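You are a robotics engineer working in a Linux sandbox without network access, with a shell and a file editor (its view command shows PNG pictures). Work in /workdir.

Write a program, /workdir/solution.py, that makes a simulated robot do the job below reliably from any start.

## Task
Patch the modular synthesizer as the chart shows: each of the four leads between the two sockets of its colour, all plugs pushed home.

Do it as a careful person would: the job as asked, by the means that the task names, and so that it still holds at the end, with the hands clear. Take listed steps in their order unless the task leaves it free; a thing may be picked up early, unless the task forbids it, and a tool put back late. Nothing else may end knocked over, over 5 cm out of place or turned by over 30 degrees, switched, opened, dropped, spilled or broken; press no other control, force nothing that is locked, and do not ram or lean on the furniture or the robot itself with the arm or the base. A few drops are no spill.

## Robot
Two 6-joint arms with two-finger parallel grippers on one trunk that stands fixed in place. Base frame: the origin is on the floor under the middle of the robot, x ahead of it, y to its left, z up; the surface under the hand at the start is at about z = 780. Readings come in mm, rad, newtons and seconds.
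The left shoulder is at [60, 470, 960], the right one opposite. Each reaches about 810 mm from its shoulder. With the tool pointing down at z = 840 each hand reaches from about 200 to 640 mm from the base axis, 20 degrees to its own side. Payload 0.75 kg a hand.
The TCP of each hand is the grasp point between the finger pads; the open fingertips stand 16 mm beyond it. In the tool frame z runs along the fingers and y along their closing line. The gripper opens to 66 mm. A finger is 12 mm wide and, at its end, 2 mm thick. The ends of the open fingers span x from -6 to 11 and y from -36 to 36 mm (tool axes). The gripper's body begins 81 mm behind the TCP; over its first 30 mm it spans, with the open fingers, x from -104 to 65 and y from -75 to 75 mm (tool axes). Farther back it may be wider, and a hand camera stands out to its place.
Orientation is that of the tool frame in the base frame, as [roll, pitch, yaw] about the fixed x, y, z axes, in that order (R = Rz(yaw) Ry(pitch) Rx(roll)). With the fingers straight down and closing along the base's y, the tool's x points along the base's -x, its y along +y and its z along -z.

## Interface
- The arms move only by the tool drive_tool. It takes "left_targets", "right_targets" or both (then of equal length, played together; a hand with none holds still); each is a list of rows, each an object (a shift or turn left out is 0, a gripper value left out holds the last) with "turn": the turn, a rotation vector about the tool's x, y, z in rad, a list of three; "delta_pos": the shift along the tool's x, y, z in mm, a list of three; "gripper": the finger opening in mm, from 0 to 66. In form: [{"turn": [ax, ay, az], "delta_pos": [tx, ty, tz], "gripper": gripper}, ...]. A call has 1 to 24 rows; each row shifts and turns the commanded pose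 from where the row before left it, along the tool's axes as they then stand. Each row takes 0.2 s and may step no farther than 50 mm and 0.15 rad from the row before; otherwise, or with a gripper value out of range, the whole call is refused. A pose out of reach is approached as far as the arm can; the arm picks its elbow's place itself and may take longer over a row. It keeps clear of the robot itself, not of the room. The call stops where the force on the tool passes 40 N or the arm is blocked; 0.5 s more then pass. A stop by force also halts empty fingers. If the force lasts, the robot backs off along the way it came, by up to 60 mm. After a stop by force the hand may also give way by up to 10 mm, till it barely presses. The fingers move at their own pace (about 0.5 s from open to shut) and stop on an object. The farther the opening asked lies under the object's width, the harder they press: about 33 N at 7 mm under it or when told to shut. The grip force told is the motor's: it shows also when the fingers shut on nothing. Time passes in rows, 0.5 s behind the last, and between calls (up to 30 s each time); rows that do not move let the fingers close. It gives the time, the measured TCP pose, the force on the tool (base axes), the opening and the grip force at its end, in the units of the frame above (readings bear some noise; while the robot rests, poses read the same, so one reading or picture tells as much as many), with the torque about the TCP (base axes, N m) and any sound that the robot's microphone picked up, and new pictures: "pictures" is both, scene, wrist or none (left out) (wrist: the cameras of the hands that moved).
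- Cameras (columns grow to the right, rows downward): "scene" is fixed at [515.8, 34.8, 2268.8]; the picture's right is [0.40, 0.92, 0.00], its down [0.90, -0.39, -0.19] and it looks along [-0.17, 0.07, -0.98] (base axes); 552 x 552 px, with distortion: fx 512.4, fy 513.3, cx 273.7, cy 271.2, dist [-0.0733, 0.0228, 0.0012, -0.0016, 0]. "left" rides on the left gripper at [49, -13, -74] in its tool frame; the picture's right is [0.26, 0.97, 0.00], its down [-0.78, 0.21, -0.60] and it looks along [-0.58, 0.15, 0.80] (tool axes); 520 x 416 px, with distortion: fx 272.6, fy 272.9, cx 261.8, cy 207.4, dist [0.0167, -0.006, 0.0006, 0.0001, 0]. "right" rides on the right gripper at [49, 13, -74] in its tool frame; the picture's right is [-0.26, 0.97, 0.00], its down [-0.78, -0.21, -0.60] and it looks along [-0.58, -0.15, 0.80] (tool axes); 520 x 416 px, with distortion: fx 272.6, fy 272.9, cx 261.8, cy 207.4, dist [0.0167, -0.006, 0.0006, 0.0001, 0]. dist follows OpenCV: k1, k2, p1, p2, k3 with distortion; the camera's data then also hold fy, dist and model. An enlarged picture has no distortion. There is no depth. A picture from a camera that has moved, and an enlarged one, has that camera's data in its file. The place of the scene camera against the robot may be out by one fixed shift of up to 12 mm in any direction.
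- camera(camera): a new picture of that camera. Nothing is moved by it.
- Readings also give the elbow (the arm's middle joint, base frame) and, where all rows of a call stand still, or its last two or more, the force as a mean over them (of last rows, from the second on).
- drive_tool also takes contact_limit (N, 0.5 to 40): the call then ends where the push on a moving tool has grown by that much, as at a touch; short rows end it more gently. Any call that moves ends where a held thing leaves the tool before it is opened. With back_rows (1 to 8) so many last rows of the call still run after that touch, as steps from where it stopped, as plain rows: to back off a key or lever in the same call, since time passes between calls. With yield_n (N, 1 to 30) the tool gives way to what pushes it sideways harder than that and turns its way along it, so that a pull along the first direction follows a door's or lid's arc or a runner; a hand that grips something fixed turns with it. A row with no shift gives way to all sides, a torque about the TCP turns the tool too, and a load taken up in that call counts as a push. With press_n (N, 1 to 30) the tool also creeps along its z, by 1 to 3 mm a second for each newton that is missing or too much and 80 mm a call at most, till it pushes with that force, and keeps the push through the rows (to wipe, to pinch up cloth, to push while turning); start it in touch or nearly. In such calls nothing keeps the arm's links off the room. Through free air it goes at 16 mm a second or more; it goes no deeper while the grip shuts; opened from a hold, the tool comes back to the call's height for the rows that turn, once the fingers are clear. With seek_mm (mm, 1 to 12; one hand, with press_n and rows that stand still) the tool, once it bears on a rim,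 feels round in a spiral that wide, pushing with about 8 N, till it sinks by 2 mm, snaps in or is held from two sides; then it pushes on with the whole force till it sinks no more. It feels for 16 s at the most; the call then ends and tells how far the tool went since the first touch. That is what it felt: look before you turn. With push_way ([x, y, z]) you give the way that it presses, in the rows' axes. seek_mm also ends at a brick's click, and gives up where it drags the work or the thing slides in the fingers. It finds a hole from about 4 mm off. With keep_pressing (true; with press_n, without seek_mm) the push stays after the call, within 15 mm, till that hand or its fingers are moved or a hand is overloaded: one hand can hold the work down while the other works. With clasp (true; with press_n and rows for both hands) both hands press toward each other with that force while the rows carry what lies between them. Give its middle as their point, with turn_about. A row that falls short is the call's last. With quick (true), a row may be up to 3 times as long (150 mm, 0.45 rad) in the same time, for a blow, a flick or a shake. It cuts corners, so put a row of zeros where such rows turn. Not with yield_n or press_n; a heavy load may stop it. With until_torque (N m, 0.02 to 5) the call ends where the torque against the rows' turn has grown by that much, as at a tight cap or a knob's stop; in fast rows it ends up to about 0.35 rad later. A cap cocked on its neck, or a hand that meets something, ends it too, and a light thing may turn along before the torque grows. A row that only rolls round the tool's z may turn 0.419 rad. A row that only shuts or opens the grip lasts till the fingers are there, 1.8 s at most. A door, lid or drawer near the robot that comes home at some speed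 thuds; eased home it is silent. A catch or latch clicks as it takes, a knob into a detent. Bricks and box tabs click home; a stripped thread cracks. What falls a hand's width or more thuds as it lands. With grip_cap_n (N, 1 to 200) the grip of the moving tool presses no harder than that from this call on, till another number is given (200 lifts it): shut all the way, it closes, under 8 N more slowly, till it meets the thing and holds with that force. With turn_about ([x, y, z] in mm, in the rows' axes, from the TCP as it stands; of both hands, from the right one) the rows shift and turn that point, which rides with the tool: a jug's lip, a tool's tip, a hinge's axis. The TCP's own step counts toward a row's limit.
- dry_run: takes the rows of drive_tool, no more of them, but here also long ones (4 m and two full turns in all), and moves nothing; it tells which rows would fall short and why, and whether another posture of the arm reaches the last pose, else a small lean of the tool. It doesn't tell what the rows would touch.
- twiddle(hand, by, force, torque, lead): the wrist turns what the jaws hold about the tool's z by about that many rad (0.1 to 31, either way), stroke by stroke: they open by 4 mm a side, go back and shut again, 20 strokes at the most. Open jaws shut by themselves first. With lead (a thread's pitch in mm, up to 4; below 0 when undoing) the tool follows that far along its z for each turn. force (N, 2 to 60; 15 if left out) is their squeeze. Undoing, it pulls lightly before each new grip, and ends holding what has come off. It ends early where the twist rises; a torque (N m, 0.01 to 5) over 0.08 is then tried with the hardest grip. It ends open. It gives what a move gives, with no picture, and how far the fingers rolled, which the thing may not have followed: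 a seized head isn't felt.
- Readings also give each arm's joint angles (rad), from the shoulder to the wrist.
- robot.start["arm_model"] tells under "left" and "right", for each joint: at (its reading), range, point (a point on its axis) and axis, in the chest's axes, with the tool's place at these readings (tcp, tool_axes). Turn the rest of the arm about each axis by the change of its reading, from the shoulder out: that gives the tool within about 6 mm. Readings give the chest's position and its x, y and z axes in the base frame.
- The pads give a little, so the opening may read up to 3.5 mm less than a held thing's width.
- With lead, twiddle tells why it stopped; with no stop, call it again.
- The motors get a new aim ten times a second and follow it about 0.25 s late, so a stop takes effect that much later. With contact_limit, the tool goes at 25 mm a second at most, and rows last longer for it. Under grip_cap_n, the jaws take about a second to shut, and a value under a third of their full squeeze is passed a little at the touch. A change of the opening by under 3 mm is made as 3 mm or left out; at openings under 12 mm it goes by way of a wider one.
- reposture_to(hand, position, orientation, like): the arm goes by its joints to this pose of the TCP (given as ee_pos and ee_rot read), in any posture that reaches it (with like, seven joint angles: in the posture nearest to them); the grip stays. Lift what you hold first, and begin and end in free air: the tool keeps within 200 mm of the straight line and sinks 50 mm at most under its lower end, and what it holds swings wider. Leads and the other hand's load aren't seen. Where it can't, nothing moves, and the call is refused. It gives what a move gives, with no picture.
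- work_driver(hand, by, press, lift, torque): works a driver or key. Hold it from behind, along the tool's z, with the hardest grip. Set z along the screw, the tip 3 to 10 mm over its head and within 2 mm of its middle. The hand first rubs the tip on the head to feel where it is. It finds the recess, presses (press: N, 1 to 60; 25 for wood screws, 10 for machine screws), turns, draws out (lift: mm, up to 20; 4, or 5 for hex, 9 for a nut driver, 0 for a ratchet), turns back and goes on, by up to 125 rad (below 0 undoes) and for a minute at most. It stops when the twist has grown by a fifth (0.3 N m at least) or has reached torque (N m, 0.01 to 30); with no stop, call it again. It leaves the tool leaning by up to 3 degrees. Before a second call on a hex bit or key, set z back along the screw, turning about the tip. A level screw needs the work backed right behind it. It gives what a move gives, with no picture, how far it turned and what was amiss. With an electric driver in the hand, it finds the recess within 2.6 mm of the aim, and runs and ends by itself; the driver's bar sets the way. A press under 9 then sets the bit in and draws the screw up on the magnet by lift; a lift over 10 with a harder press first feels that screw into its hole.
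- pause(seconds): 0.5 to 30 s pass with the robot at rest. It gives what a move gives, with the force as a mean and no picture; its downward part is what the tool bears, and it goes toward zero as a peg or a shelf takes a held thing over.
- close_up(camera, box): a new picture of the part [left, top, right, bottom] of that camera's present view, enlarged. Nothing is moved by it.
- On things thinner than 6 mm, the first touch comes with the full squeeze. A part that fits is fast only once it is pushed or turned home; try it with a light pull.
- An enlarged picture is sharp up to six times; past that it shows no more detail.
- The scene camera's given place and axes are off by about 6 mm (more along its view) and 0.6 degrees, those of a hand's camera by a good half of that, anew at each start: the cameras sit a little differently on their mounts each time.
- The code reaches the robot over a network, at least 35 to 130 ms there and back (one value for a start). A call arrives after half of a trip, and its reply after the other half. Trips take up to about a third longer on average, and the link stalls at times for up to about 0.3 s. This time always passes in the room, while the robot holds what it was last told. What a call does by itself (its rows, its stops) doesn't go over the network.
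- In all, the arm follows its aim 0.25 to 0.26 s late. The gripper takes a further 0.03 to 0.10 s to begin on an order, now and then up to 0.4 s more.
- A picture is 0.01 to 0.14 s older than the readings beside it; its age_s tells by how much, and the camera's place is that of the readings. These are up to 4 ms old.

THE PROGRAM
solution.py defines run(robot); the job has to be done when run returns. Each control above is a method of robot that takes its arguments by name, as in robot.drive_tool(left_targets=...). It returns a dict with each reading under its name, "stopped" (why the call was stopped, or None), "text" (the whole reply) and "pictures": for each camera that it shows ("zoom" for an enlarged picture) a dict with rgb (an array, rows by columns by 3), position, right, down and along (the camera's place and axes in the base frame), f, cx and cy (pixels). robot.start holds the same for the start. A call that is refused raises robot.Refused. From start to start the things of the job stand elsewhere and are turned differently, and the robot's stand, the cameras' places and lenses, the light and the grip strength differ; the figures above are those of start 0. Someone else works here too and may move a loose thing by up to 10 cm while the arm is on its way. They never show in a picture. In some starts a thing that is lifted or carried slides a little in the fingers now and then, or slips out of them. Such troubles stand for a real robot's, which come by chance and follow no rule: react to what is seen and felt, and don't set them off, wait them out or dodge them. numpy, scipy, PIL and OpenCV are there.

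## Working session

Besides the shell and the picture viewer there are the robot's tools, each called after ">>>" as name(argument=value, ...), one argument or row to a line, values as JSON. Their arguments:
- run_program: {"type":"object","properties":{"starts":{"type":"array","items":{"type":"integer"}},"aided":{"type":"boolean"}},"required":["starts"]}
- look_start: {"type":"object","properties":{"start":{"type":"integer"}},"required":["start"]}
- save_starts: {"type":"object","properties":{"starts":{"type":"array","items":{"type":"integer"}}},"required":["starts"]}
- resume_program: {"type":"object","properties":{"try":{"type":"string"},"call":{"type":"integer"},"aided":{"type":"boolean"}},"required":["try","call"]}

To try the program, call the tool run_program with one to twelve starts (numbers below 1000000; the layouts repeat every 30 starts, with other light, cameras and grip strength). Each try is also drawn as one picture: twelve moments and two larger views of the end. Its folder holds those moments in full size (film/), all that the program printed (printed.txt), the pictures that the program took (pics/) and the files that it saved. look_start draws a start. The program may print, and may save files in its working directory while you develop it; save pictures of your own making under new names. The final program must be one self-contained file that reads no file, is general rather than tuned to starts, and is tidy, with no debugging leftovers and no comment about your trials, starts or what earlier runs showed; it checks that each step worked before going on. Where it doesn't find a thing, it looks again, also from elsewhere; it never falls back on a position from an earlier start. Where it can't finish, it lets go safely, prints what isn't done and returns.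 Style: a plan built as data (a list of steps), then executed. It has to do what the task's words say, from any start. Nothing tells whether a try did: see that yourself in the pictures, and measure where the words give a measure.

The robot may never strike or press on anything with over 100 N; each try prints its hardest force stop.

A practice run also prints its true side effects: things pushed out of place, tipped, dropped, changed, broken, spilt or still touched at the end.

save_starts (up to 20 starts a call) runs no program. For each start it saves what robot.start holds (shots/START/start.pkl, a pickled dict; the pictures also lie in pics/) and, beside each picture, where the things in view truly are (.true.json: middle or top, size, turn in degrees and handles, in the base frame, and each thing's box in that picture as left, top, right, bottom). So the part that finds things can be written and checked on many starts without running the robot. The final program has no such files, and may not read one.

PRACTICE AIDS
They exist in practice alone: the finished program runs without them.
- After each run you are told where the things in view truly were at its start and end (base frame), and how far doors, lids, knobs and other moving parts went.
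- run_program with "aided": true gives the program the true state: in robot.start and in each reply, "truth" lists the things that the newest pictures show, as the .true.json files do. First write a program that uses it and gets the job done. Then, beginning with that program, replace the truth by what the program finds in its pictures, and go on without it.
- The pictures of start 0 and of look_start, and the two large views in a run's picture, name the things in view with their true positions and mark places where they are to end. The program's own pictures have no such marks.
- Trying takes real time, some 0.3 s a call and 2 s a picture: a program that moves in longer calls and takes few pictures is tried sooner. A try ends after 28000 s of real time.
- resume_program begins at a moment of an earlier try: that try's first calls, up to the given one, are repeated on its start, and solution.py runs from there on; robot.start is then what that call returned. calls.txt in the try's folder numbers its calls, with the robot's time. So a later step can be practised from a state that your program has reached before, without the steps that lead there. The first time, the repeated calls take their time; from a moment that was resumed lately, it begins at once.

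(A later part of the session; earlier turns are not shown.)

```bash
cd /workdir; cat src/f_plan.py; cat w/full.py w/hooks.py w/dev3.py w/mk.sh w/show.sh
```

```text
# ---------------------------------------------------------------- choosing grasps, viewpoints and ways

PARKED = np.array([1.35, -0.3, 1.76, 0, 1.69, 0])
APART, LOOSE = 24, 17  # the opening of the fingers before they take a plug, and when they let go of it
HOVER = 16  # the height of the pin over the panel while it is measured

Grasp = namedtuple("Grasp", "cost hand plug held under approach pick insert posts")
Post = namedtuple("Post", "way distance joints line body")


def hold(angle, side, depth):
    """A plug between the fingers, at an angle to them, and the way square to it in which they come on (tool axes)."""
    way = np.array([side * np.sin(angle), 0, np.cos(angle)])
    under = np.array([-side * np.cos(angle), 0, np.sin(angle)])
    corners = np.array([(x, 0, FINGER_END) for x in finger_size(0)[:2]])
    return Plug(way * ((corners @ way).max() + 20 - MIDDLE) + under * ((corners @ under).max() - depth), way), under


def tool_for(held, under, plug, approach):
    """The pose of the tool that has a held plug where another is, the fingers coming on in the given way."""
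    R = axes(plug.way, approach) @ axes(held.way, under).T
    return pose(R, plug.middle - R @ held.middle)


def standing(socket, height):
    """A plug upright over a socket's mouth, with its tip at that height."""
    return Plug(socket + (height + MIDDLE) * UP, -UP)


class Planner:
    def __init__(self, room, hands):
        self.room, self.hands = room, hands
        self.random = np.random.default_rng(0)

    def other(self, hand):
        return self.hands[hand is self.hands[0]]

    def roominess(self, T, opening=APART, held=None, but=None):
        """The hand's least clearance, in shares of what each part of it needs."""
        points = hand_shape(opening) if held is None else np.vstack([hand_shape(opening), held.at((0, PIN, LENGTH))])
        needed = np.clip(2 + 0.1 * (FINGER_END - points[:, 2]), 2, 14)
        return float((self.room.clearance(place(T, points), but) / needed).min())

    @staticmethod
    def tightness(roominess):
        return np.inf if roominess < 0.45 else 3 * max(0, 1.6 - roominess) ** 2

    @staticmethod
    def strain(hand, q):
        """A cost for postures in which the arm is stretched or the wrist nearly straight."""
        return 4 * max(0, 0.9 - q[2]) ** 2 + 6 * max(0, 0.7 - q[4]) ** 2 + 8 * max(0, 0.35 - hand.chain.slack(q))

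    def picks(self, hand, plug, angle, side):
        """The ways to take a plug at this angle: (cost, held plug, way under it, approach, joint angles)."""
        lowest = axes(plug.way, -UP + 1e-3)
        for roll in np.radians([0, -10, 10, -20, 20, *range(30, 331, 15)]):
            approach = lowest @ heading(roll)
            options = []
            for depth, cost in ((6.5, 0), (4.5, 0.2), (3, 1.5)):
                held, under = hold(angle, side, depth)
                T = tool_for(held, under, plug, approach)
                if T[2, 2] < -0.3:
                    tight = max(self.tightness(self.roominess(shifted(T, lift * UP))) for lift in (2.5, 30))
                    options.append((cost + tight, depth, held, T))
            cost, _, held, T = min(options, default=(np.inf,) * 4)
            q = hand.posture(T) if cost < np.inf else None
            if q is not None:
                yield cost + self.strain(hand, q) + 2 * (lowest[2, 0] - approach[2]) ** 2, held, under, approach, q

    def insertions(self, hand, held, under, socket):
        """The ways to push a held plug into a socket: (cost, joint angles over the socket)."""
        mouth = self.room.panel.socket(socket)
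        for azimuth in np.radians(np.arange(-180, 180, 12)):
            T = tool_for(held, under, standing(mouth, -PIN), heading(azimuth))
            # A push is commanded as a pose well below the real one, and that has to be clear of the robot's base.
            if from_box(place(T, hand_shape(APART)) - 25 * UP, *Room.ROBOT_BASE).min() < 20:
                continue
            cost = max(self.tightness(self.roominess(shifted(T, -back * T[:3, 2]), LOOSE, but=socket)) for back in (0, 30))
            q = hand.posture(shifted(T, (HOVER + PIN) * UP)) if cost < np.inf else None
            if q is not None and hand.posture(T) is not None:
                yield cost + 2 * self.strain(hand, q), q

    def grasp(self, plugs, socket, whim=0):
        """The best way to take one of the plugs and push it into the socket, or None. Whim makes the choice vary."""
        found = []
        for hand, side, degrees in itertools.product(self.hands, (-1, 1), (30, 38, 45, 52, 60, 70)):
            angle = np.radians(degrees)
            picks = [(plug, *pick) for plug in plugs for pick in self.picks(hand, plug, angle, side)]
            picks = sorted(picks, key=lambda pick: pick[1])[:8]
            ends = self.insertions(hand, *hold(angle, side, 5), socket) if picks else []
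            ends = [(cost + whim * self.random.random(), q) for cost, q in ends]
            bias = ((degrees - 46) / 16) ** 2 + whim * self.random.random()
            for (plug, first, held, under, approach, pick), (second, insert) in itertools.product(picks, ends):
                cost = first + second + bias + 0.2 * np.abs(insert - pick)[3:].sum()
                found.append(Grasp(cost, hand, plug, held, under, approach, pick, insert, None))
        found = sorted(found, key=lambda grasp: grasp.cost)[:300]
        found = [grasp._replace(cost=grasp.cost + 0.5 * abs(self.twist(grasp))) for grasp in found]
        target, posts, best = self.room.panel.socket(socket) + (HOVER + 8) * UP, {}, None
        for grasp in sorted(found, key=lambda grasp: grasp.cost):
            if best is not None and grasp.cost > best.cost:
                break
            watcher = self.other(grasp.hand)
            if watcher not in posts:
                ways = [slope(azimuth, dip) for azimuth in np.radians(range(0, 360, 15)) for dip in (0.45, 0.6, 0.8)]
                posts[watcher] = list(self.lookouts(watcher, target, ways, (340, 430, 540), socket))
            across = grasp.hand.chain.forward(grasp.insert)[0][:3, 1]
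            ranked = sorted((2 * (0.85 - abs(post.way @ across)) + post.distance / 1000, k)
                            for k, post in enumerate(posts[watcher]) if abs(post.way @ across) > 0.35)
            free = self.unhindered([posts[watcher][k] for _, k in ranked], grasp.hand.body(grasp.insert))
            if free:
                cost = grasp.cost + 3 * max(0, 0.65 - abs(free[0].way @ across))
                best = grasp._replace(cost=cost, posts=free) if best is None or cost < best.cost else best
        return best

    @staticmethod
    def twist(grasp):
        """How far the plug, and its cord with it, turns about its own axis on the way to the socket."""
        turns = [grasp.hand.chain.forward(q)[0][:3, :3] for q in np.linspace(grasp.pick, grasp.insert, 8)]
        return sum(spin_of(a.T @ b) @ grasp.held.way for a, b in zip(turns, turns[1:]))

    def lookouts(self, hand, target, ways, distances, but=None):
        """Postures, clear of the cords, from which a hand's camera sees the target; in the order of the ways."""
        for way in ways:
            line = target - np.outer(np.arange(14, 340, 6), way)
            if self.room.clearance(line, but).min() < 3:
                continue
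            for distance in distances:
                for q in hand.viewpoints(target, way, distance):
                    T = hand.chain.forward(q)[0]
                    if self.roominess(shifted(T, -30 * UP), 66) > 1.5 and self.room.from_cords(place(T, hand_shape(66))).min() > 0:
                        yield Post(way, distance, q, line[5:], hand.body(q))
                        break

    @staticmethod
    def unhindered(posts, body):
        """The posts that the other arm's body neither crowds nor blinds."""
        tree = cKDTree(body)
        return [post for post in posts if tree.query(post.line)[0].min() > 16 and tree.query(post.body)[0].min() > 85]

    def way_to(self, hand, end, held=None, pace=40):
        """Joint angles that rise, cross and sink to a posture, no higher than it takes to keep clear."""
        point = FINGER_END * UP if held is None else held.middle
        other = self.other(hand)
        in_the_way = cKDTree(other.body(other.joints))
        best = (-np.inf, None)
        for height in (210, 270) if held is None else (0, 90, 120, 150, 190, 240):
            stops = [hand.joints]
            for q in (hand.joints, end):
                T = hand.chain.forward(q)[0]
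                rise = DESK + height - place(T, point)[2]
                raised = [hand.chain.solve(shifted(T, rise * (UP - inward * unit(T[:3, 3] - hand.chain.shoulder))), q)
                          for inward in (0, 0.5) if rise > 5]
                stops += [q for q in raised if q is not None and q[2] > 0.4][:1]
            path = [q for a, b in zip(stops, stops[1:] + [end]) for q in hand.route(a, b, point, pace)]
            poses = [hand.chain.forward(q)[0] for q in path]
            ends = [place(T, point) for T in (hand.tool, poses[-1])]
            # Away from its ends, the way has to leave more room.
            spare = [min(30, 0.3 * min(np.linalg.norm(place(T, point) - p) for p in ends)) for T in poses]
            room = min((min(self.roominess(shifted(T, -more * UP), round(hand.opening), held), in_the_way.query(hand.body(q))[0].min() / 50)
                        for q, T, more in zip(path, poses, spare) if more > 3), default=np.inf)
            best = max(best, (room, path), key=lambda option: option[0])
            if room > 1.1:
                break
        return best[1]
import sys;sys.path.insert(0,'/workdir/w')
from lib import *
def run(robot):
    job=Job(Counting(robot));hooks(job)
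    job.park();job.find_panel();job.read_chart();log('PANEL',job.panel.pose[:3,3])
    for h in job.hands: job.calibrate(h)
    col={s:c for c in job.pairs for s in job.pairs[c]}
    for s in ('filter in','filter sweep','oscillator out','wobble sine','filter out','output in','envelope out','output level'):
        c=col[s]
        for k in range(3):
            try:
                job.plug_in(c,s,k);break
            except Trouble as e:
                log('TROUBLE',e,[f.name for f in traceback.extract_tb(e.__traceback__) if f.name!='g'][2:])
                try: job.recover()
                except Trouble as e: log('TROUBLE in recover',e)
                if 'to be' in str(e): break
        cv2.imwrite('after_%s.png'%s.replace(' ','_'),job.scene.look(job.panel.pose[:3,3],700).rgb[...,::-1])
    print(len(job.room.filled),'filled')

import os,time,traceback
STATE={'n':0,'job':None,'calls':0}
def wrap(cls,name,after=None,before=None):
    f=getattr(cls,name)
    def g(*a,**k):
        if before: before(*a,**k)
        r=f(*a,**k)
        if after: after(r,*a,**k)
        return r
    setattr(cls,name,g)
def uv(job,p): return place(inverse(job.panel.pose),p.middle).round(1),job.panel.pose[:3,:3].T@p.way
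def hooks(job):
    STATE['job']=job;os.makedirs('fits',exist_ok=True)
    robot=job.hands[0].robot
    def fit(r,self,views,colour,*a,**k):
        p,ag=r;STATE['n']+=1;n=STATE['n'];who=sys._getframe(2).f_code.co_name
        log('  fit',n,who,colour,*uv(job,p),'moved',p.middle-self.middle,'%.1f deg'%np.degrees(angle_between(p.way,self.way)),np.array(ag))
        sheet('fits/%03d.png'%n,[draw(v,p,240) for v in views],len(views))
        if min(ag)<.6 and who!='sightlines': pickle.dump((self,views,colour,a,k),open('fits/%03d.pkl'%n,'wb'))
    wrap(Plug,'fit',fit)
    def loc0(self,views,*a,**k): STATE['g']=views[0].pose
    def loc(r,self,views,*a,**k): d=gap(STATE['g'],views[0].pose);log('  locate' if r>=15 else '  NOLOC',r,d[:3],np.degrees(d[3:]))
    wrap(Panel,'locate',loc,loc0)
    wrap(Chart,'search',lambda r,self,*a,**k:log('  locate chart %.2f'%r,self.pose[:3,3]))
    def edge(r,self,T,point,push=0,gain=.8):
        log('   edge F%d'%push,'miss',place(self.tool,point)-place(T,point),'z %.1f'%place(self.tool,point)[2],'rot',gap(T,self.tool)[3:]*1e3,'F',self.force,'SNAP' if 'snap' in r else '',[l for l in r.split('\n') if 'heard' in l and 'snap' not in l] or '')
    wrap(Hand,'edge',edge)
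    wrap(Hand,'feel',lambda r,self:log('  feel',r*1e3,'sag',self.sag*1e3))
    def snap(name):
        pickle.dump(job,open(name,'wb'))
    def grasp0(self,plugs,socket,**k): STATE['t']=time.process_time();[log(' FOUND',*uv(job,p)) for p in plugs]
    def grasp(g,self,plugs,socket,**k):
        if not g: log(' NO GRASP');pickle.dump((job,plugs,socket),open('nograsp%03d.pkl'%STATE['n'],'wb'));return
        T=g.hand.chain.forward(g.insert)[0];Tp=g.hand.chain.forward(g.pick)[0]
        log(' GRASP %.1fs cost %.1f twist %.0f'%(time.process_time()-STATE['t'],g.cost,np.degrees(self.twist(g))),g.hand.side,'plug',[p is g.plug for p in plugs].index(True),'BA'[int(g.held.way[0]>0)]+'%.0f'%np.degrees(np.arccos(g.held.way[2])),'room %.1f'%self.roominess(shifted(Tp,2.5*UP)),'az %.0f'%np.degrees(bearing(T[:3,2])),'q',g.pick,g.insert,'post %.2f %d'%(abs(g.posts[0].way@T[:3,1]),g.posts[0].distance))
    wrap(Planner,'grasp',grasp,grasp0)
    wrap(Job,'take',lambda r,self,g,*a:log('  took',r.middle,r.way,'planned',g.held.middle,'open',g.hand.opening))
    wrap(Job,'measure',lambda r,self,*a,**k:log('  held',*((r.middle,r.way) if r else ('NONE',))))
    wrap(Job,'height_in',lambda r,self,*a,**k:log(' HEIGHT',a[2],r and round(r,2)))
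    def step(self,*a): log('STEP',*a,'call',STATE['calls'])
    wrap(Job,'plug_in',before=step)
class Counting:
    def __init__(s,r): s.r=r;s.start=r.start;s.Refused=r.Refused
    def __getattr__(s,n):
        f=getattr(s.r,n)
        def g(**k):
            STATE['calls']+=1;r=f(**k)
            if r.get('stopped') or 'out of reach' in r['text']: log(' STOP call',STATE['calls'],r['text'][:300].split('\nclock')[0].replace('\n',' | '))
            return r
        return g

import pickle,sys
np.set_printoptions(precision=2,suppress=True,linewidth=200)
LOG=open('log.txt','w')
def log(*a): print(*a,file=LOG,flush=True)
rad=np.radians
DOWN=axes([0,0,-1],[-1,0,0])
Hand.__getstate__=Camera.__getstate__=lambda s:{k:v for k,v in s.__dict__.items() if k!='robot'}
def calib(s,P,vs,reach=20):
    g=vs[0].pose;n=P.locate(vs,reach);d=gap(g,vs[0].pose)
    log(' calib',s.side,n,d[:3],np.degrees(d[3:]))
    if n: s.learn(vs[0].pose)
    return n
def lean(az,tilt,sign):
    z=heading(az)*np.sin(tilt)-UP*np.cos(tilt)
    return axes(z,sign*(heading(az)*np.cos(tilt)+UP*np.sin(tilt)))
def at(R,p,point=(0,0,12)): return pose(R,np.array(p,float)-R@np.array(point,float))
def draw(view,plug,size=240,mm=80):
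    off=getattr(view,'offset',0)
    pts,out,pl,w=outline(plug.middle+off,plug.way,view.pose[:3,3],1.25)
    c=view.project(plug.middle+off);sc=view.focal[0]/place(inverse(view.pose),plug.middle)[2];k=size/(mm*sc)
    M=np.array([[k,0,size/2-k*c[0]],[0,k,size/2-k*c[1]]]);im=cv2.warpAffine(view.rgb[...,::-1],M,(size,size),flags=cv2.INTER_CUBIC)
    f=lambda p:tuple(int(round(x)) for x in (view.project(p)-c)*k+size/2)
    hid=hidden(view,pts+.5*out)
    for p,o,ww,h in zip(pts,out,w,hid):
        if ww>0: cv2.line(im,f(p),f(p+o*.7),(255,0,255) if h else (255,255,0),1)
    cv2.circle(im,f(plug.at(0)+off),2,(255,255,255),1)
    return im
def sheet(name,ims,cols):
    ims=list(ims)
    while len(ims)%cols: ims.append(ims[0]*0)
    cv2.imwrite(name,np.vstack([np.hstack(ims[k:k+cols]) for k in range(0,len(ims),cols)]))
cd /workdir; cat src/[a-g]_*.py w/dev3.py w/hooks.py > w/lib.py
for d in "$@"; do echo "== $d"; grep -E "^(STEP|TROUBLE|PANEL| FOUND| GRASP| NO GRASP| HEIGHT| STOP|  NOLOC)" $d/log.txt | sed -E 's/ q \[.*\] post/ post/; s/  +/ /g; s/\[ /[/g' | awk '/^STEP/{printf "\n"} {printf "%s;", $0} END{print ""}' | cut -c1-330; done
```

```bash
cd /workdir; cat src/g_job.py
```

```text
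# ---------------------------------------------------------------- the steps of the job

class Job:
    def __init__(self, robot):
        self.hands = [Hand(robot, "left"), Hand(robot, "right")]
        self.scene = Camera(robot, "scene")
        self.panel, self.chart = Panel(), Chart()
        self.room = Room(self.panel, self.chart)
        self.planner = Planner(self.room, self.hands)
        self.pairs = None
        self.carried = None

    def look(self, hand, target=None, width=0, doubt=1.5):
        view = hand.look(target, width)
        view.fingers, view.doubt = [(each.tool, each.opening) for each in self.hands], doubt
        return view

    def travel(self, hand, end, held=None, grip=None, pace=40):
        hand.follow(self.planner.way_to(hand, end, held, pace), grip)

    def park(self, *hands):
        for hand in hands or self.hands:
            if np.abs(hand.joints - PARKED).max() > 0.1:
                if self.room.from_gear is None:
                    hand.go(PARKED)
                else:
                    self.travel(hand, PARKED)

    # -- finding things

    def find_panel(self):
        wide = self.scene.look()
        score, self.panel.pose = self.panel.search(wide)
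        views = [self.scene.look(place(self.panel.pose, (u, 0, 0)), 210) for u in (-75, 75)]
        if score < 0.6 or self.panel.locate(views, doubt=(15, 15, 15, 0.002, 0.002, 0.05)) < 20:
            raise Trouble("the synthesizer is not to be seen")
        self.scene.pose = views[0].pose
        self.panel.learn(views)

    def read_chart(self):
        wide = self.scene.look()
        self.chart.search(wide)
        self.room.survey(wide)
        view = self.scene.look(self.chart.pose[:3, 3], 460)
        self.chart.search(view, near=True)
        self.pairs = self.chart.read(view)
        if self.pairs is None:
            raise Trouble("the chart cannot be read")

    def survey(self):
        """Looks at the desk anew, since things on it may have been moved."""
        self.park()
        wide = self.scene.look()
        for _ in range(2):
            view = self.scene.look(self.panel.pose[:3, 3], 360)
            if self.panel.locate([view], 12, doubt=(15, 15, 0.01, 1e-5, 1e-5, 0.05)) >= 20:
                break
            _, self.panel.pose = self.panel.search(wide)
        else:
            raise Trouble("the synthesizer is not to be seen")
        found = self.scene.pose @ inverse(view.pose) @ self.panel.pose
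        if np.abs(gap(self.panel.pose, found) * (1, 1, 0, 0, 0, 150)).max() > 1:
            self.panel.pose = found
        if self.chart.search(wide, near=True) < 0.7:
            self.chart.search(wide)
        self.room.survey(wide)

    def sight_panel(self, hand, views, reach):
        count = self.panel.locate(views, reach)
        if count >= 15:
            hand.learn(views[0].pose)
        return count >= 15

    def calibrate(self, hand):
        target = place(self.panel.pose, (-90 * hand.sign, -10, 0))
        ways = [slope(0, 1.5)] + [slope(hand.sign * azimuth, dip) for azimuth in (-1.7, -0.85, 0, 0.85) for dip in (1.3, 0.85)]
        options = [q for way in ways for q in hand.viewpoints(target, way, 230)
                   if self.planner.roominess(shifted(hand.chain.forward(q)[0], -40 * UP), 66) > 1]
        tried = []
        while len(hand.sightings) < 4:
            if len(tried) == min(9, len(options)):
                raise Trouble(f"the {hand.side} hand's camera does not find the panel")
            tried.append(max(options, key=lambda q: min((np.linalg.norm((q - old)[3:] * (1, 1.5, 0.7)) for old in tried), default=0)))
            self.travel(hand, tried[-1])
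            self.sight_panel(hand, [hand.look()], 18 if hand.sightings else 28)
        self.park()

    def close_views(self, target, count=2, width=200, dips=(0.95, 1.15), but=None):
        """Views of a place from different sides, one by one, first by the nearer hand."""
        used = []
        for hand in sorted(self.hands, key=lambda hand: np.linalg.norm(target - hand.chain.shoulder)):
            ahead, other = bearing(target - hand.chain.shoulder), self.planner.other(hand)
            ways = [slope(ahead + turn, dip) for dip in dips for turn in (0.7, -0.7, 1.4, -1.4, 0.35, -0.35, 0, 2.2, -2.2)]
            for post in self.planner.lookouts(hand, target, ways, (270, 330, 400), but):
                if all(angle_between(post.way, way) > 0.4 for way in used) and self.planner.unhindered([post], other.body(PARKED)):
                    self.park(other)
                    self.travel(hand, post.joints, grip=50)
                    used.append(post.way)
                    yield hand, self.look(hand, target, width)
                    if len(used) == count:
                        return

    def sightlines(self, view, colour, near):
        """For each patch in a view that looks like a loose plug of the colour, the points where that plug may be."""
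        eye, found = view.pose[:3, 3], []
        for pixel in blobs(view, colour, near):
            ray = view.ray(pixel)
            line = eye + np.outer((DESK + np.arange(3, 130, 1.5) - eye[2]) / ray[2], ray)
            taken = [np.linalg.norm(line - standing(self.panel.socket(socket), -PIN).middle, axis=1).min() < 8
                     for socket, its in self.room.filled.items() if its == colour]
            on_chart = from_box(place(inverse(self.chart.pose), line), (*-self.chart.HALF, 0), (*self.chart.HALF, 0)).min() < 2
            if any(taken) or on_chart or np.linalg.norm(line[0] - self.panel.pose[:3, 3]) > 480:
                continue
            line = line[self.room.from_known(line) > 2]
            if len(line):
                _, (share,) = Plug.guess([view], colour, line[:1]).fit([view], colour)
                found.append((share - 0.3 * (self.room.lookup(self.room.from_gear, line[0]) < 0), line))
        return [line for share, line in sorted(found, key=lambda option: -option[0]) if share > 0.35]

    def overviews(self, colour):
        """Views in which to seek a lead, from above and then from the hands: (view, the place it is aimed at)."""
        side = np.sign(np.mean([SOCKETS[socket][0] for socket in self.pairs[colour]]))
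        spots = [place(self.panel.pose, (u * side, -20, -40)) for u in (220, 0, -220)]
        for spot in spots:
            self.park()
            yield self.scene.look(spot, 480), spot
        for spot in spots:
            for _, view in self.close_views(spot + 50 * UP, 3, 480):
                yield view, spot

    def find_plugs(self, colour):
        """The loose plugs of a colour, those that lie together at a time."""
        tried = []
        for overview, spot in self.overviews(colour):
            lines = self.sightlines(overview, colour, spot)
            for line in lines[:3]:
                if any(np.linalg.norm(line - old, axis=1).min() < 12 for old in tried):
                    continue
                tried.append(line[0])
                near = [other for other in lines if np.linalg.norm(other[0] - line[0]) < 60]
                views = [overview]
                for _, view in self.close_views(line[0] + 10 * UP, 4):
                    views.append(view)
                    fits = [Plug.guess(views, colour, other).fit(views, colour) for other in near] if len(views) > 2 else []
                    plugs = [plug for plug, shares in fits if sum(share > 0.6 for share in shares) >= min(3, 6 - len(views) + 1)]
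                    if plugs:
                        tried += [plug.middle for plug in plugs]
                        yield plugs
                        break
                    if fits and max(max(shares[1:]) for _, shares in fits) < 0.45:
                        break

    # -- taking a plug and pushing it in

    def follow_plug(self, hand, plug, colour):
        """Where a plug under the hand now is: the hand may have shoved its cord."""
        views = [self.look(hand, plug.middle, 120, doubt=0.3)]
        seen, (share,) = plug.fit(views, colour, doubt=(1.5, 0.04))
        if share < 0.6:
            seen = plug.search(views, colour, 0, [(10, 0, 0), (0, 10, 0)], [0.2 * UP, 0.12 * np.cross(UP, plug.way)])
            seen, (share,) = seen.fit(views, colour, doubt=(3, 0.1), ties=[(0, UP, 0.7)])
        if share < 0.45:
            raise Trouble(f"the {colour} plug is no longer where it was")
        return seen

    def take(self, grasp, colour):
        """Takes the plug; returns where it then is in the hand."""
        hand, plug = grasp.hand, grasp.plug

        def over(height):
            T = shifted(tool_for(grasp.held, grasp.under, plug, grasp.approach), height * UP)
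            q = hand.chain.solve(T, grasp.pick)
            if q is None or self.planner.roominess(shifted(T, 5 * UP)) < 0.3:
                raise Trouble(f"the {colour} plug is out of reach")
            return q

        self.park(self.planner.other(hand))
        self.travel(hand, over(35), grip=APART)
        hand.go(over(18), pace=15)
        plug = self.follow_plug(hand, plug, colour)
        hand.go(over(6), pace=10)
        for _ in range(3):
            T = hand.chain.forward(over(-0.5))[0]
            for _ in range(4):
                hand.edge(T, FINGER_END * UP, push=1)
                if np.linalg.norm(gap(hand.tool, T)[:3]) < 1.5:
                    break
            before, plug = plug, self.follow_plug(hand, plug, colour)
            if np.linalg.norm(plug.middle - before.middle) < 2.5:
                break
        hand.send([hand.aims] * 5, grip=0)
        held = plug.moved(inverse(hand.tool))
        held = Plug(held.middle * (1, 0, 1), held.way * (1, 0, 1))
        self.carried = (hand, held, over(25), over(1.5))
        hand.go(over(35), pace=15)
        self.check_grip(hand)
        return held

    @staticmethod
    def check_grip(hand):
        if not 6.5 < hand.opening < 12.5:
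            raise Trouble("the plug is not in the fingers")

    def measure(self, hand, held, colour, socket):
        """Where the held plug is (tool axes), as both hands' cameras see it against the panel, or None."""
        views, mouth = [], self.panel.socket(socket)
        for looking in (self.planner.other(hand), hand):
            target = held.moved(hand.tool).at(PIN)
            pair = [self.look(looking, mouth, 260), self.look(looking, target, 90, doubt=0.15)]
            if not self.sight_panel(looking, pair, 8):
                pair[1].doubt = 1
                if looking is not hand:
                    return None
            views.append(pair[1])
        x, y, z = hand.tool[:3, :3].T
        plug = Plug(held.middle * (1, 0, 1), held.way * (1, 0, 1)).moved(hand.tool)
        between_pads = [(MIDDLE + offset, y, 0.7) for offset in (-50, 50)]
        seen, shares = plug.fit(views, colour, (4, 0.15), between_pads)
        if shares[0] < 0.7:
            seen, shares = plug.search(views, colour, MIDDLE, [4 * x, 4 * z], [0.2 * y]).fit(views, colour, (4, 0.15), between_pads)
        return seen.moved(inverse(hand.tool)) if shares[0] > 0.6 else None

    def watch(self, grasp, held, colour, socket):
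        """Brings the other hand to where it makes out the held plug; returns that plug."""
        used = []
        for post in grasp.posts:
            if len(used) < 3 and all(angle_between(post.way, way) > 0.3 for way in used):
                used.append(post.way)
                self.travel(self.planner.other(grasp.hand), post.joints, grip=60)
                seen = self.measure(grasp.hand, held, colour, socket)
                if seen is not None:
                    return seen
        raise Trouble("the plug in the fingers cannot be made out")

    def insert(self, grasp, held, colour, socket):
        hand, mouth = grasp.hand, self.panel.socket(socket)
        approach = hand.chain.forward(grasp.insert)[0][:3, :3] @ grasp.under

        def at(height, aim=mouth):
            return tool_for(held, grasp.under, standing(aim, height), approach)

        def over(height):
            q = hand.chain.solve(at(height), grasp.insert)
            if q is None or self.planner.roominess(at(-PIN), LOOSE, but=socket) < 0.2:
                raise Trouble("the plug sits badly in the fingers")
            return q

        def tip():
            return place(hand.tool, held.at(0)) - mouth

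        def sinks(aim):
            """Lowers the pin at an aim, and rubs it round where it meets the rim."""
            stalls = 0
            for _ in range(16):
                off, height = np.linalg.norm((mouth + tip() - aim)[:2]), tip()[2]
                if height < -3 or stalls == 2:
                    break
                lower = height - 2.5 if height > 4 or height < -1.5 or off < 0.9 else max(height - 1, 1.5)
                hand.edge(at(lower, aim), held.at(0), push=0 if height > 0.5 else 2 if height > -1.5 else 4)
                stalls = stalls + 1 if height < 0.5 and tip()[2] > height - 0.3 else 0
            for turn in range(7):
                if tip()[2] > -3:
                    hand.edge(at(tip()[2] - 2, aim + 1.8 * heading(turn)), held.at(0), push=2)
            return tip()[2] < -3

        self.travel(hand, over(50), held, pace=30)
        self.check_grip(hand)
        hand.feel()
        hand.go(over(HOVER), held.at(0), pace=10)
        held = self.watch(grasp, held, colour, socket)
        for turn, radius in enumerate((0, 0, 1.6, 1.6, 1.6)):
            hand.go(over(9), held.at(0), pace=10)
            held = self.measure(hand, held, colour, socket) or held
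            if sinks(mouth + radius * heading(2.1 * turn)):
                break
            hand.edge(at(4), held.at(0))
        else:
            raise Trouble("the pin does not find the socket")
        aim = mouth + tip() * (1, 1, 0)
        for push in (5, 7, 9, 11, 13, 15, 18, 21, 24, 27):
            if "snap" in hand.edge(at(tip()[2] - 1, aim), held.at(0), push, gain=1):
                hand.edge(at(tip()[2] - 1, aim), held.at(0), push, gain=1)
                break
        hand.rest()
        hand.rest(grip=LOOSE)
        self.carried = None
        self.room.filled[socket] = colour
        self.withdraw(hand)
        watcher = self.planner.other(hand)
        height = self.height_in(watcher, colour, socket)
        self.park(watcher, hand)
        return height

    def withdraw(self, hand):
        """Draws a hand back the way it points, out from between the cords."""
        for back, pace in ((25, 10), (60, 25)):
            T = shifted(hand.tool, -back * hand.tool[:3, 2])
            q = hand.chain.solve(T, hand.joints)
            if q is not None and self.planner.roominess(T, LOOSE) > 0.4:
                hand.go(q, pace=pace)

    def height_in(self, hand, colour, socket):
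        """How far a plug in the socket is from home, or None if the hand's camera shows none there."""
        home = standing(self.panel.socket(socket), -PIN)
        pair = [self.look(hand, home.at(PIN), 260), self.look(hand, home.middle, 90, doubt=0.2)]
        if not self.panel.locate(pair, 10):
            return None
        upright = [(MIDDLE, way, 0.3) for way in np.eye(3)[:2]]
        plug = Plug.likeliest(pair[1:], colour, home.middle + np.outer(np.arange(13), UP), np.tile(home.way, (13, 1)))
        seen, (share,) = plug.fit(pair[1:], colour, (3, 0.03), upright)
        return seen.middle[2] - home.middle[2] if share > 0.55 else None

    def plug_in(self, colour, socket, attempt):
        self.survey()
        for plugs in self.find_plugs(colour):
            grasp = self.planner.grasp(plugs, socket, whim=attempt)
            if grasp is not None:
                return self.insert(grasp, self.take(grasp, colour), colour, socket)
            raise Trouble(f"no {colour} plug is to be had")
        raise Trouble(f"no {colour} plug is to be seen")

    def recover(self):
        """After trouble: lays a held plug back where it came from, and parks both hands."""
        carried, self.carried = self.carried, None
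        if carried:
            hand, held, above, down = carried
            self.park(self.planner.other(hand))
            if hand.opening > 2:
                hand.go(hand.chain.solve(shifted(hand.tool, 25 * UP), hand.joints), pace=10)
                self.travel(hand, above, held)
                hand.go(down, pace=10)
            hand.rest(grip=APART)
        self.park()
```

View /workdir/start0/pics/000_scene.png

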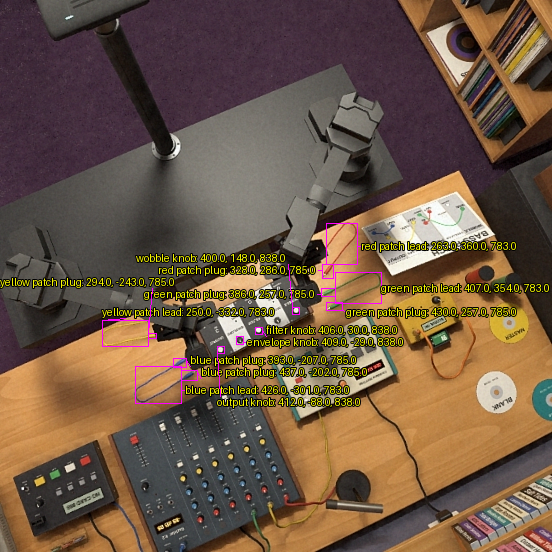

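```bash
cd /workdir; ls runs | tail -8; sh w/show.sh runs/028_start0 runs/028_start2 runs/028_start5 runs/028_start9; cat w/bench.py w/t8.py w/t10.py
```

```text
024_start9
025_start14
026_start0
027_start0
028_start0
028_start2
028_start5
028_start9
== runs/028_start0
PANEL [362.13 33.99 830. ];
STEP red filter in 0 call 31; FOUND [-242.9 -65.1 -44.2] [0.9 0.43 0.01]; FOUND [-261.9 -25.5 -44.1] [0.9 0.44 -0. ]; GRASP 2.2s cost 3.0 twist 11 left plug 1 A60 room 1.7 az 24 post 0.90 340; HEIGHT filter in -0.03;
STEP green filter sweep 0 call 85; FOUND [-229.5 31.7 -44.3] [1. -0.04 -0. ]; FOUND [-227.7 75.6 -44.1] [1. -0.04 -0. ]; GRASP 2.0s cost 3.8 twist -124 left plug 0 B45 room 1.5 az -96 post 0.90 340; HEIGHT filter sweep 0.13;
STEP red oscillator out 0 call 141; FOUND [-187.1 -45.6 -30.9] [-0.45 -0.58 -0.68]; GRASP 2.5s cost 0.6 twist 16 left plug 0 A45 room 2.6 az -96 post 0.90 340; HEIGHT oscillator out 0.18;
STEP green wobble sine 0 call 193; FOUND [-24.5 17.2 9.4] [0.44 0.84 -0.32]; GRASP 2.0s cost 2.3 twist -45 left plug 0 B60 room 1.2 az -120 post 0.78 340;TROUBLE the green plug is out of reach ['take', 'over'];
STEP green wobble sine 1 call 210; FOUND [-20.4 12.7 9.8] [0.54 0.78 -0.32]; GRASP 2.2s cost 6.5 twist -59 left plug 0 B60 room 0.5 az -96 post 0.84 340;TROUBLE the green plug is out of reach ['take', 'over'];
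STEP green wobble sine 2 call 228; FOUND [-14.6 8.1 9.1] [0.62 0.73 -0.28]; GRASP 1.3s cost 11.4 twist 98 left plug 0 A70 room 0.7 az -120 post 0.78 340; HEIGHT wobble sine 0.16;
STEP yellow filter out 0 call 297; FOUND [256.3 -129.2 -44.4] [-0.96 0.29 -0. ]; FOUND [269.1 -87.2 -44.3] [-0.96 0.29 -0.01]; GRASP 2.2s cost 4.8 twist -67 right plug 1 A60 room 0.7 az 12 post 0.88 340; HEIGHT filter out 0.1;
STEP yellow output in 0 call 361; FOUND [185.1 -64.9 -30.8] [0.41 -0.57 -0.71]; GRASP 3.0s cost 0.5 twist -13 right plug 0 A45 room 2.4 az 96 post 0.90 340; HEIGHT output in 0.22;
STEP blue envelope out 0 call 427; FOUND [238.6 14.8 -44.8] [-1. -0.06 -0.01]; FOUND [235.6 58.8 -44.7] [-1. -0.07 -0. ]; GRASP 2.9s cost 1.2 twist -15 right plug 0 A52 room 1.6 az -24 post 0.90 340; HEIGHT envelope out 0.07;
STEP blue output level 0 call 487; FOUND [172.8 71.2 -32.3] [0.74 0.05 -0.67]; GRASP 2.0s cost 3.7 twist -3 right plug 0 B60 room 0.7 az 108 post 0.86 340;TROUBLE the blue plug is out of reach ['take', 'over'];
STEP blue output level 1 call 501; FOUND [172.6 71.3 -32.5] [0.75 0.05 -0.66]; GRASP 1.9s cost 4.4 twist -3 right plug 0 B60 room 0.7 az 108 post 0.86 340;TROUBLE the blue plug is out of reach ['take', 'over'];
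STEP blue output level 2 call 517; FOUND [172.8 71.3 -32.3] [0.75 0.04 -0.66]; GRASP 1.9s cost 5.4 twist -3 right plug 0 B60 room 0.7 az 108 post 0.86 340;TROUBLE the blue plug is out of reach ['take', 'over'];
== runs/028_start2
PANEL [432.02 -134.02 830. ];
STEP red filter in 0 call 31; FOUND [-227.3 -2.6 -44.4] [1. -0.07 -0. ]; FOUND [-230.4 -46.3 -45. ] [1. -0.07 0.01]; GRASP 2.7s cost 1.6 twist 80 left plug 0 B38 room 1.6 az -36 post 0.90 340; HEIGHT filter in 0.07;
STEP green filter sweep 0 call 86; FOUND [-226. 81.8 -44.2] [1. -0.09 -0. ]; FOUND [-230. 38.1 -44.3] [1. -0.09 -0. ]; GRASP 2.5s cost 1.3 twist 71 left plug 1 B45 room 1.8 az -24 post 0.90 340; HEIGHT filter sweep 0.11;
STEP red oscillator out 0 call 141; FOUND [-185.2 -24. -28.6] [-0.44 -0.5 -0.75]; GRASP 2.8s cost 0.5 twist 15 left plug 0 A45 room 3.0 az -96 post 0.90 340; HEIGHT oscillator out 0.29;
STEP green wobble sine 0 call 193;TROUBLE no green plug is to be seen [];
STEP yellow filter out 0 call 232; FOUND [244.4 -106.9 -44.7] [-0.98 -0.19 0.03]; FOUND [252.2 -150.2 -44.8] [-0.98 -0.18 0.03]; GRASP 2.6s cost 2.0 twist -114 right plug 0 A52 room 1.6 az 96 post 0.84 340; HEIGHT filter out 0.26;
STEP yellow output in 0 call 288; FOUND [185.3 -54.7 -30.2] [0.39 -0.59 -0.71]; GRASP 3.2s cost 0.5 twist -1 right plug 0 A45 room 2.5 az 84 post 0.89 340; HEIGHT output in 0.26;
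STEP blue envelope out 0 call 341; FOUND [259.8 -42.8 -44.3] [-0.89 -0.45 -0. ]; FOUND [240. -3.6 -44.4] [-0.89 -0.45 0. ]; GRASP 3.0s cost 1.2 twist -5 right plug 0 A52 room 1.4 az -24 post 0.89 340; STOP call 358 clock: 582.2 | left_ee_pos: [116.2, 214.9, 1102.9] | left_ee_rot: [-3.134, 0.014, 1.783] | left_force: [0.8, -1.0, 
STEP blue envelope out 1 call 362; FOUND [133.9 -14.9 5.9] [-0.61 -0.79 0. ]; GRASP 1.8s cost 3.5 twist -78 right plug 0 A60 room 1.9 az 72 post 0.90 340; HEIGHT envelope out 0.37;
STEP blue output level 0 call 427; FOUND [188.4 -18.1 -31.6] [0.48 -0.61 -0.63]; GRASP 2.9s cost 0.6 twist -1 right plug 0 B45 room 1.5 az 72 post 0.88 340; HEIGHT output level 0.19;
== runs/028_start5
PANEL [524.79 -80.67 830. ];
STEP red filter in 0 call 31; FOUND [-255.9 -31.4 -45.1] [0.99 -0.11 0.02]; FOUND [-251.8 12.3 -44.7] [0.99 -0.11 -0.01]; GRASP 2.1s cost 2.8 twist 92 left plug 1 B45 room 1.3 az -36 post 0.90 340; HEIGHT filter in 0.1;
STEP green filter sweep 0 call 85; FOUND [-217. 83.5 -45.1] [0.99 0.11 -0. ]; FOUND [-221.6 127.2 -45. ] [0.99 0.11 0. ]; GRASP 2.1s cost 4.0 twist -129 left plug 0 B45 room 1.4 az -72 post 0.90 340; HEIGHT filter sweep 0.11;
STEP red oscillator out 0 call 139; FOUND [-192.3 -17.6 -31.8] [-0.58 -0.46 -0.67]; GRASP 2.1s cost 0.8 twist 21 left plug 0 B52 room 2.8 az -84 post 0.90 340;TROUBLE the plug sits badly in the fingers ['insert', 'over'];
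STEP red oscillator out 1 call 183; FOUND [-185. -22.3 -29.8] [-0.43 -0.5 -0.75]; GRASP 2.2s cost 0.6 twist 11 left plug 0 B45 room 1.8 az -72 post 0.90 340;TROUBLE the red plug is no longer where it was ['take', 'follow_plug'];
STEP red oscillator out 2 call 200; FOUND [-184. -22.9 -29.8] [-0.41 -0.51 -0.76]; GRASP 2.2s cost 1.6 twist -0 left plug 0 B45 room 1.6 az -60 post 0.90 340;TROUBLE the red plug is no longer where it was ['take', 'follow_plug'];
STEP green wobble sine 0 call 226; FOUND [-211.5 25.9 -39.1] [-0.48 0.79 -0.39]; GRASP 2.3s cost 0.5 twist -3 left plug 0 A45 room 2.0 az -108 post 0.86 340; HEIGHT wobble sine 0.11;
STEP yellow filter out 0 call 281; FOUND [239.7 -127. -44.5] [-1. 0.06 0. ]; FOUND [242.2 -83.2 -44.4] [-1. 0.05 0. ]; GRASP 2.8s cost 2.0 twist -115 right plug 0 A52 room 1.7 az 84 post 0.90 340; HEIGHT filter out 0.13;
STEP yellow output in 0 call 340; FOUND [179.3 -59.1 -41.1] [0.1 -0.96 -0.27]; GRASP 1.5s cost 4.2 twist -42 right plug 0 A70 room 1.1 az 96 post 0.84 340;TROUBLE the yellow plug is out of reach ['take', 'over'];
STEP yellow output in 1 call 356; FOUND [179.1 -59.1 -41.2] [0.09 -0.95 -0.31]; GRASP 1.7s cost 4.9 twist -45 right plug 0 B60 room 0.8 az 96 post 0.84 340;TROUBLE the yellow plug is no longer where it was ['take', 'follow_plug'];
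STEP yellow output in 2 call 374; FOUND [179.2 -59.1 -41. ] [0.08 -0.95 -0.3 ]; GRASP 1.6s cost 5.2 twist -34 right plug 0 A70 room 1.2 az 84 post 0.89 340; HEIGHT output in 0.34;
STEP blue envelope out 0 call 428; FOUND [218.6 -13.4 -44.5] [-0.91 0.41 -0.01]; FOUND [236.4 26.9 -44.5] [-0.91 0.41 -0.01]; GRASP 3.0s cost 1.7 twist -77 right plug 0 A52 room 1.8 az 0 post 0.87 340; HEIGHT envelope out 0.34;
STEP blue output level 0 call 495; FOUND [191.1 46.1 -28.3] [0.66 -0.11 -0.74]; GRASP 2.6s cost 0.6 twist -5 right plug 0 B52 room 2.1 az 84 post 0.89 340;TROUBLE the blue plug is no longer where it was ['take', 'follow_plug'];
STEP blue output level 1 call 510; FOUND [191.2 46.1 -28.3] [0.66 -0.11 -0.74]; GRASP 2.7s cost 1.2 twist -5 right plug 0 A52 room 1.9 az 84 post 0.89 340; HEIGHT output level 0.11;
== runs/028_start9
PANEL [343. -40.5 830. ];
STEP red filter in 0 call 31; FOUND [-224.9 -26. -45.2] [0.94 -0.35 0.01]; FOUND [-213.7 16.3 -44.8] [0.94 -0.34 0.01]; GRASP 2.7s cost 1.2 twist 15 left plug 1 A52 room 1.6 az 12 post 0.90 340; HEIGHT filter in -0.09;
STEP green filter sweep 0 call 85; FOUND [-163. 78.4 -44.2] [0.35 0.94 -0.04]; FOUND [-209.5 110.5 -44.8] [0.28 0.96 -0.03]; NO GRASP;TROUBLE no green plug is to be had [];
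STEP red oscillator out 0 call 94; FOUND [-203.9 -20.6 -32.8] [-0.67 -0.41 -0.62]; GRASP 2.6s cost 0.6 twist 20 left plug 0 A45 room 2.0 az -108 post 0.90 340; HEIGHT oscillator out 0.41;
STEP green wobble sine 0 call 153; FOUND [-163.1 78.3 -44.5] [0.35 0.94 -0.05]; FOUND [-209.6 110.3 -44.9] [0.28 0.96 -0.03]; NO GRASP;TROUBLE no green plug is to be had [];
STEP yellow filter out 0 call 162; FOUND [247.7 -34.1 -45.1] [-0.99 -0.13 0. ]; FOUND [241.8 9.5 -44.9] [-0.99 -0.13 0. ]; GRASP 3.0s cost 1.2 twist -6 right plug 1 A52 room 1.5 az -24 post 0.82 340; HEIGHT filter out 0.11;
STEP yellow output in 0 call 224; FOUND [196.9 -23.9 -31.7] [0.59 -0.45 -0.67]; GRASP 3.2s cost 0.5 twist -0 right plug 0 A45 room 2.1 az 96 post 0.84 340; HEIGHT output in 0.3;
STEP blue envelope out 0 call 276; FOUND [243.2 99.1 -44.5] [-0.99 -0.1 -0.01]; FOUND [247.6 55.3 -44.7] [-0.99 -0.1 -0.01]; GRASP 2.7s cost 2.2 twist 88 right plug 1 B38 room 1.6 az -168 post 0.90 340;TROUBLE the plug sits badly in the fingers ['insert', 'over'];
STEP blue envelope out 1 call 323; FOUND [194.2 68.8 -44.3] [-0.78 -0.62 0.01]; FOUND [242.4 58. -44. ] [-1. -0.05 -0.01]; GRASP 2.8s cost 2.6 twist 87 right plug 1 B38 room 2.0 az -168 post 0.90 340; HEIGHT envelope out 0.31;
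STEP blue output level 0 call 378; FOUND [165.8 47.1 -44. ] [-0.02 0.97 -0.25]; NO GRASP;TROUBLE no blue plug is to be had [];
import sys;sys.path.insert(0,'/workdir/w')
from lib import *
def world(n):
    S=pickle.load(open('/workdir/runs/02%d_start%d/survey.pkl'%(3 if n in(0,5) else 4,n),'rb'));P=S['P'];w=S['wide'];C=Chart();C.search(w);R=Room(P,C);R.survey(w);H=S['H']
    for h in H: h.joints=PARKED.copy();h.opening=24
    return S,P,R,H,Planner(R,H)
N=(0,5,2,4,7,9,14,17)
from bench import *
for n in N:
    S,P,R,H,PL=world(n)
    for c,sock,f in (('red','filter in',[]),('green','filter sweep',['filter in']),('yellow','filter out',['filter in','filter sweep']),('blue','envelope out',['filter out','output in'])):
        R.filled={k:'x' for k in f}
        k=int(c in('yellow','blue'));sv=S['side'][k];plugs=[]
        for px in blobs(sv,c,P.pose[:3,3]-45*UP):
            d=sv.ray(px);e=sv.pose[:3,3];mid=e+np.outer((np.array([785.5,785.6])-e[2])/d[2],d)
            if np.linalg.norm(mid[0]-P.pose[:3,3])>330 or R.lookup(R.from_gear,mid[0])<0: continue
            g=Plug.guess([sv],c,mid);plugs.append(Plug(mid[0],g.way*[1,1,0]))
        t=time.time();g=PL.grasp(plugs[:2],sock)
        if g is None: print(n,c,len(plugs),'NONE');continue
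        T=g.hand.chain.forward(g.insert)[0]
        print(n,c,len(plugs),'%.1fs cost %.1f twist %.0f'%(time.time()-t,g.cost,np.degrees(PL.twist(g))),g.hand.side,'BA'[int(g.held.way[0]>0)]+'%.0f'%np.degrees(np.arccos(g.held.way[2])),'az %.0f'%np.degrees(bearing(T[:3,2])),'post %.2f %d of %d'%(abs(g.posts[0].way@T[:3,1]),g.posts[0].distance,len(g.posts)))
from bench import *
import lib
Planner.roominess.__defaults__=(15,None,None);lib.APART=15
cases={'in|0':('filter in',[]),'in|sw,si':('filter in',['filter sweep','wobble sine']),'sw|0':('filter sweep',[]),'sw|in':('filter sweep',['filter in']),'sw|in,oo':('filter sweep',['filter in','oscillator out']),'oo|all':('oscillator out',['filter in','filter sweep','wobble sine']),'out|all':('filter out',['filter in','filter sweep','wobble sine','oscillator out'])}
for n in N:
    S,P,R,H,PL=world(n);s='start %d %s'%(n,P.pose[:2,3].astype(int))
    for name,(sock,f) in cases.items():
        R.filled={k:'x' for k in f};h=H[sock=='filter out']
        s+=' | '+name
        for side,d in ((-1,45),(1,30),(1,40),(1,52)):
            ins=list(PL.insertions(h,*hold(rad(d),side,5),sock))
            s+=' %.1f'%min([c for c,q in ins]+[99])
    print(s)
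c=H[0].chain;print(c.wrist,[np.linalg.norm(c.points[a]-c.points[b]) for a,b in((1,2),(2,4))])
for q2 in (.1,.3,.5,.7,.9,2.4,2.6,2.8,3): T,_,p=c.forward([0,0,q2,0,1,0]);print(q2,np.linalg.norm(p[4]-p[1]).round())
```

```bash
cd /workdir; cat w/lay.py; ls shots | tr '\n' ' '; cd /tmp; time python /workdir/w/t10.py; ls /workdir/runs/028_start9 /workdir/shots/9/pics; nproc
```

```text
import sys;sys.path.insert(0,'/workdir/w')
import os;os.chdir('/tmp')
from lib import *
import pickle
ims=[]
for s in range(20):
    st=pickle.load(open(f'/workdir/shots/{s}/start.pkl','rb'))
    v=View(st['pictures']['scene']);P=Panel();sc,T=P.search(v,830)
    T=shifted(T,[0,0,-45])
    us=np.arange(-620,560,2.5);vs=np.arange(330,-260,-2.5)
    im,_=v.flatten(v.rgb,T,us,vs);im=im[...,::-1].copy()
    cv2.putText(im,'%d (%d,%d) %d'%(s,T[0,3],T[1,3],np.degrees(np.arctan2(T[1,0],T[0,0]))),(3,230),0,0.45,(0,255,255),1)
    ims.append(im)
ims.append(ims[0]*0)
cv2.imwrite('/workdir/w/t.png',np.vstack([np.hstack(ims[k:k+3]) for k in range(0,21,3)]))
0 1 10 11 12 13 14 15 16 17 18 19 2 3 4 5 6 7 8 9 start 0 [362  33] | in|0 0.0 0.0 0.0 0.0 | in|sw,si 1.6 0.0 0.0 0.0 | sw|0 1.3 0.0 0.0 0.0 | sw|in 1.6 0.0 0.0 0.0 | sw|in,oo 99.0 0.0 0.0 0.0 | oo|all 1.1 0.0 0.0 0.0 | out|all 1.5 0.0 0.0 0.0
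start 5 [524 -80] | in|0 1.0 99.0 0.7 0.3 | in|sw,si 99.0 99.0 99.0 5.0 | sw|0 1.6 2.7 0.0 0.0 | sw|in 1.6 2.7 0.0 0.0 | sw|in,oo 4.1 99.0 4.0 3.1 | oo|all 1.5 0.0 0.0 0.0 | out|all 0.9 0.0 0.0 0.0
start 2 [ 432 -134] | in|0 0.2 1.2 0.0 0.2 | in|sw,si 99.0 4.5 99.0 99.0 | sw|0 0.0 0.0 0.0 0.0 | sw|in 0.0 0.0 0.0 0.0 | sw|in,oo 4.3 99.0 4.0 2.8 | oo|all 0.0 0.0 0.0 0.0 | out|all 1.4 0.0 0.0 0.0
start 4 [366  55] | in|0 0.4 0.0 0.0 0.0 | in|sw,si 1.6 0.0 0.0 0.4 | sw|0 1.3 0.0 0.0 0.0 | sw|in 1.6 0.0 0.0 0.0 | sw|in,oo 2.5 0.0 0.0 0.0 | oo|all 1.3 0.0 0.0 0.0 | out|all 1.7 0.0 0.0 0.0
start 7 [ 364 -120] | in|0 0.1 0.0 0.0 0.0 | in|sw,si 1.7 1.4 0.9 2.1 | sw|0 1.6 0.0 0.0 0.0 | sw|in 1.6 0.0 0.0 0.0 | sw|in,oo 99.0 3.8 3.3 1.0 | oo|all 99.0 0.0 0.0 0.0 | out|all 0.0 0.0 0.0 0.0
start 9 [343 -40] | in|0 0.0 0.0 0.0 0.0 | in|sw,si 0.0 0.0 0.0 0.5 | sw|0 0.8 0.0 0.0 0.1 | sw|in 1.7 0.0 0.0 0.1 | sw|in,oo 99.0 0.0 0.0 3.8 | oo|all 0.0 0.0 0.0 1.6 | out|all 0.0 0.0 0.0 0.0
start 14 [380  22] | in|0 0.0 0.0 0.0 0.0 | in|sw,si 1.6 0.0 0.0 1.6 | sw|0 1.6 0.0 0.0 0.0 | sw|in 1.6 0.0 0.0 0.0 | sw|in,oo 3.5 0.0 0.0 0.0 | oo|all 1.3 0.0 0.0 0.0 | out|all 1.6 0.0 0.0 0.1
start 17 [530 -29] | in|0 1.5 0.0 0.0 0.0 | in|sw,si 99.0 2.1 99.0 99.0 | sw|0 1.5 0.0 0.0 0.0 | sw|in 1.5 0.0 0.0 0.0 | sw|in,oo 3.4 1.8 0.2 3.5 | oo|all 1.8 0.0 0.0 3.5 | out|all 1.0 0.0 0.0 0.0
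199.7365334606913 [np.float64(305.8340236141166), np.float64(300.0116331077847)]
0.1 605.0
0.3 605.0
0.5 599.0
0.7 587.0
0.9 569.0
2.4 273.0
2.6 218.0
2.8 161.0
3 101.0
/workdir/runs/028_start9:
after_envelope_out.png
after_filter_in.png
after_filter_out.png
after_filter_sweep.png
after_oscillator_out.png
after_output_in.png
after_output_level.png
after_wobble_sine.png
calls.txt
film
film.png
fits
log.txt
nograsp013.pkl
nograsp024.pkl
nograsp067.pkl
pics
printed.txt
solution.py

/workdir/shots/9/pics:
000_left.json
000_left.png
000_left.true.json
000_right.json
000_right.png
000_right.true.json
000_scene.json
000_scene.png
000_scene.true.json
2
real	0m20.645s
user	0m18.937s
sys	0m2.096s
```

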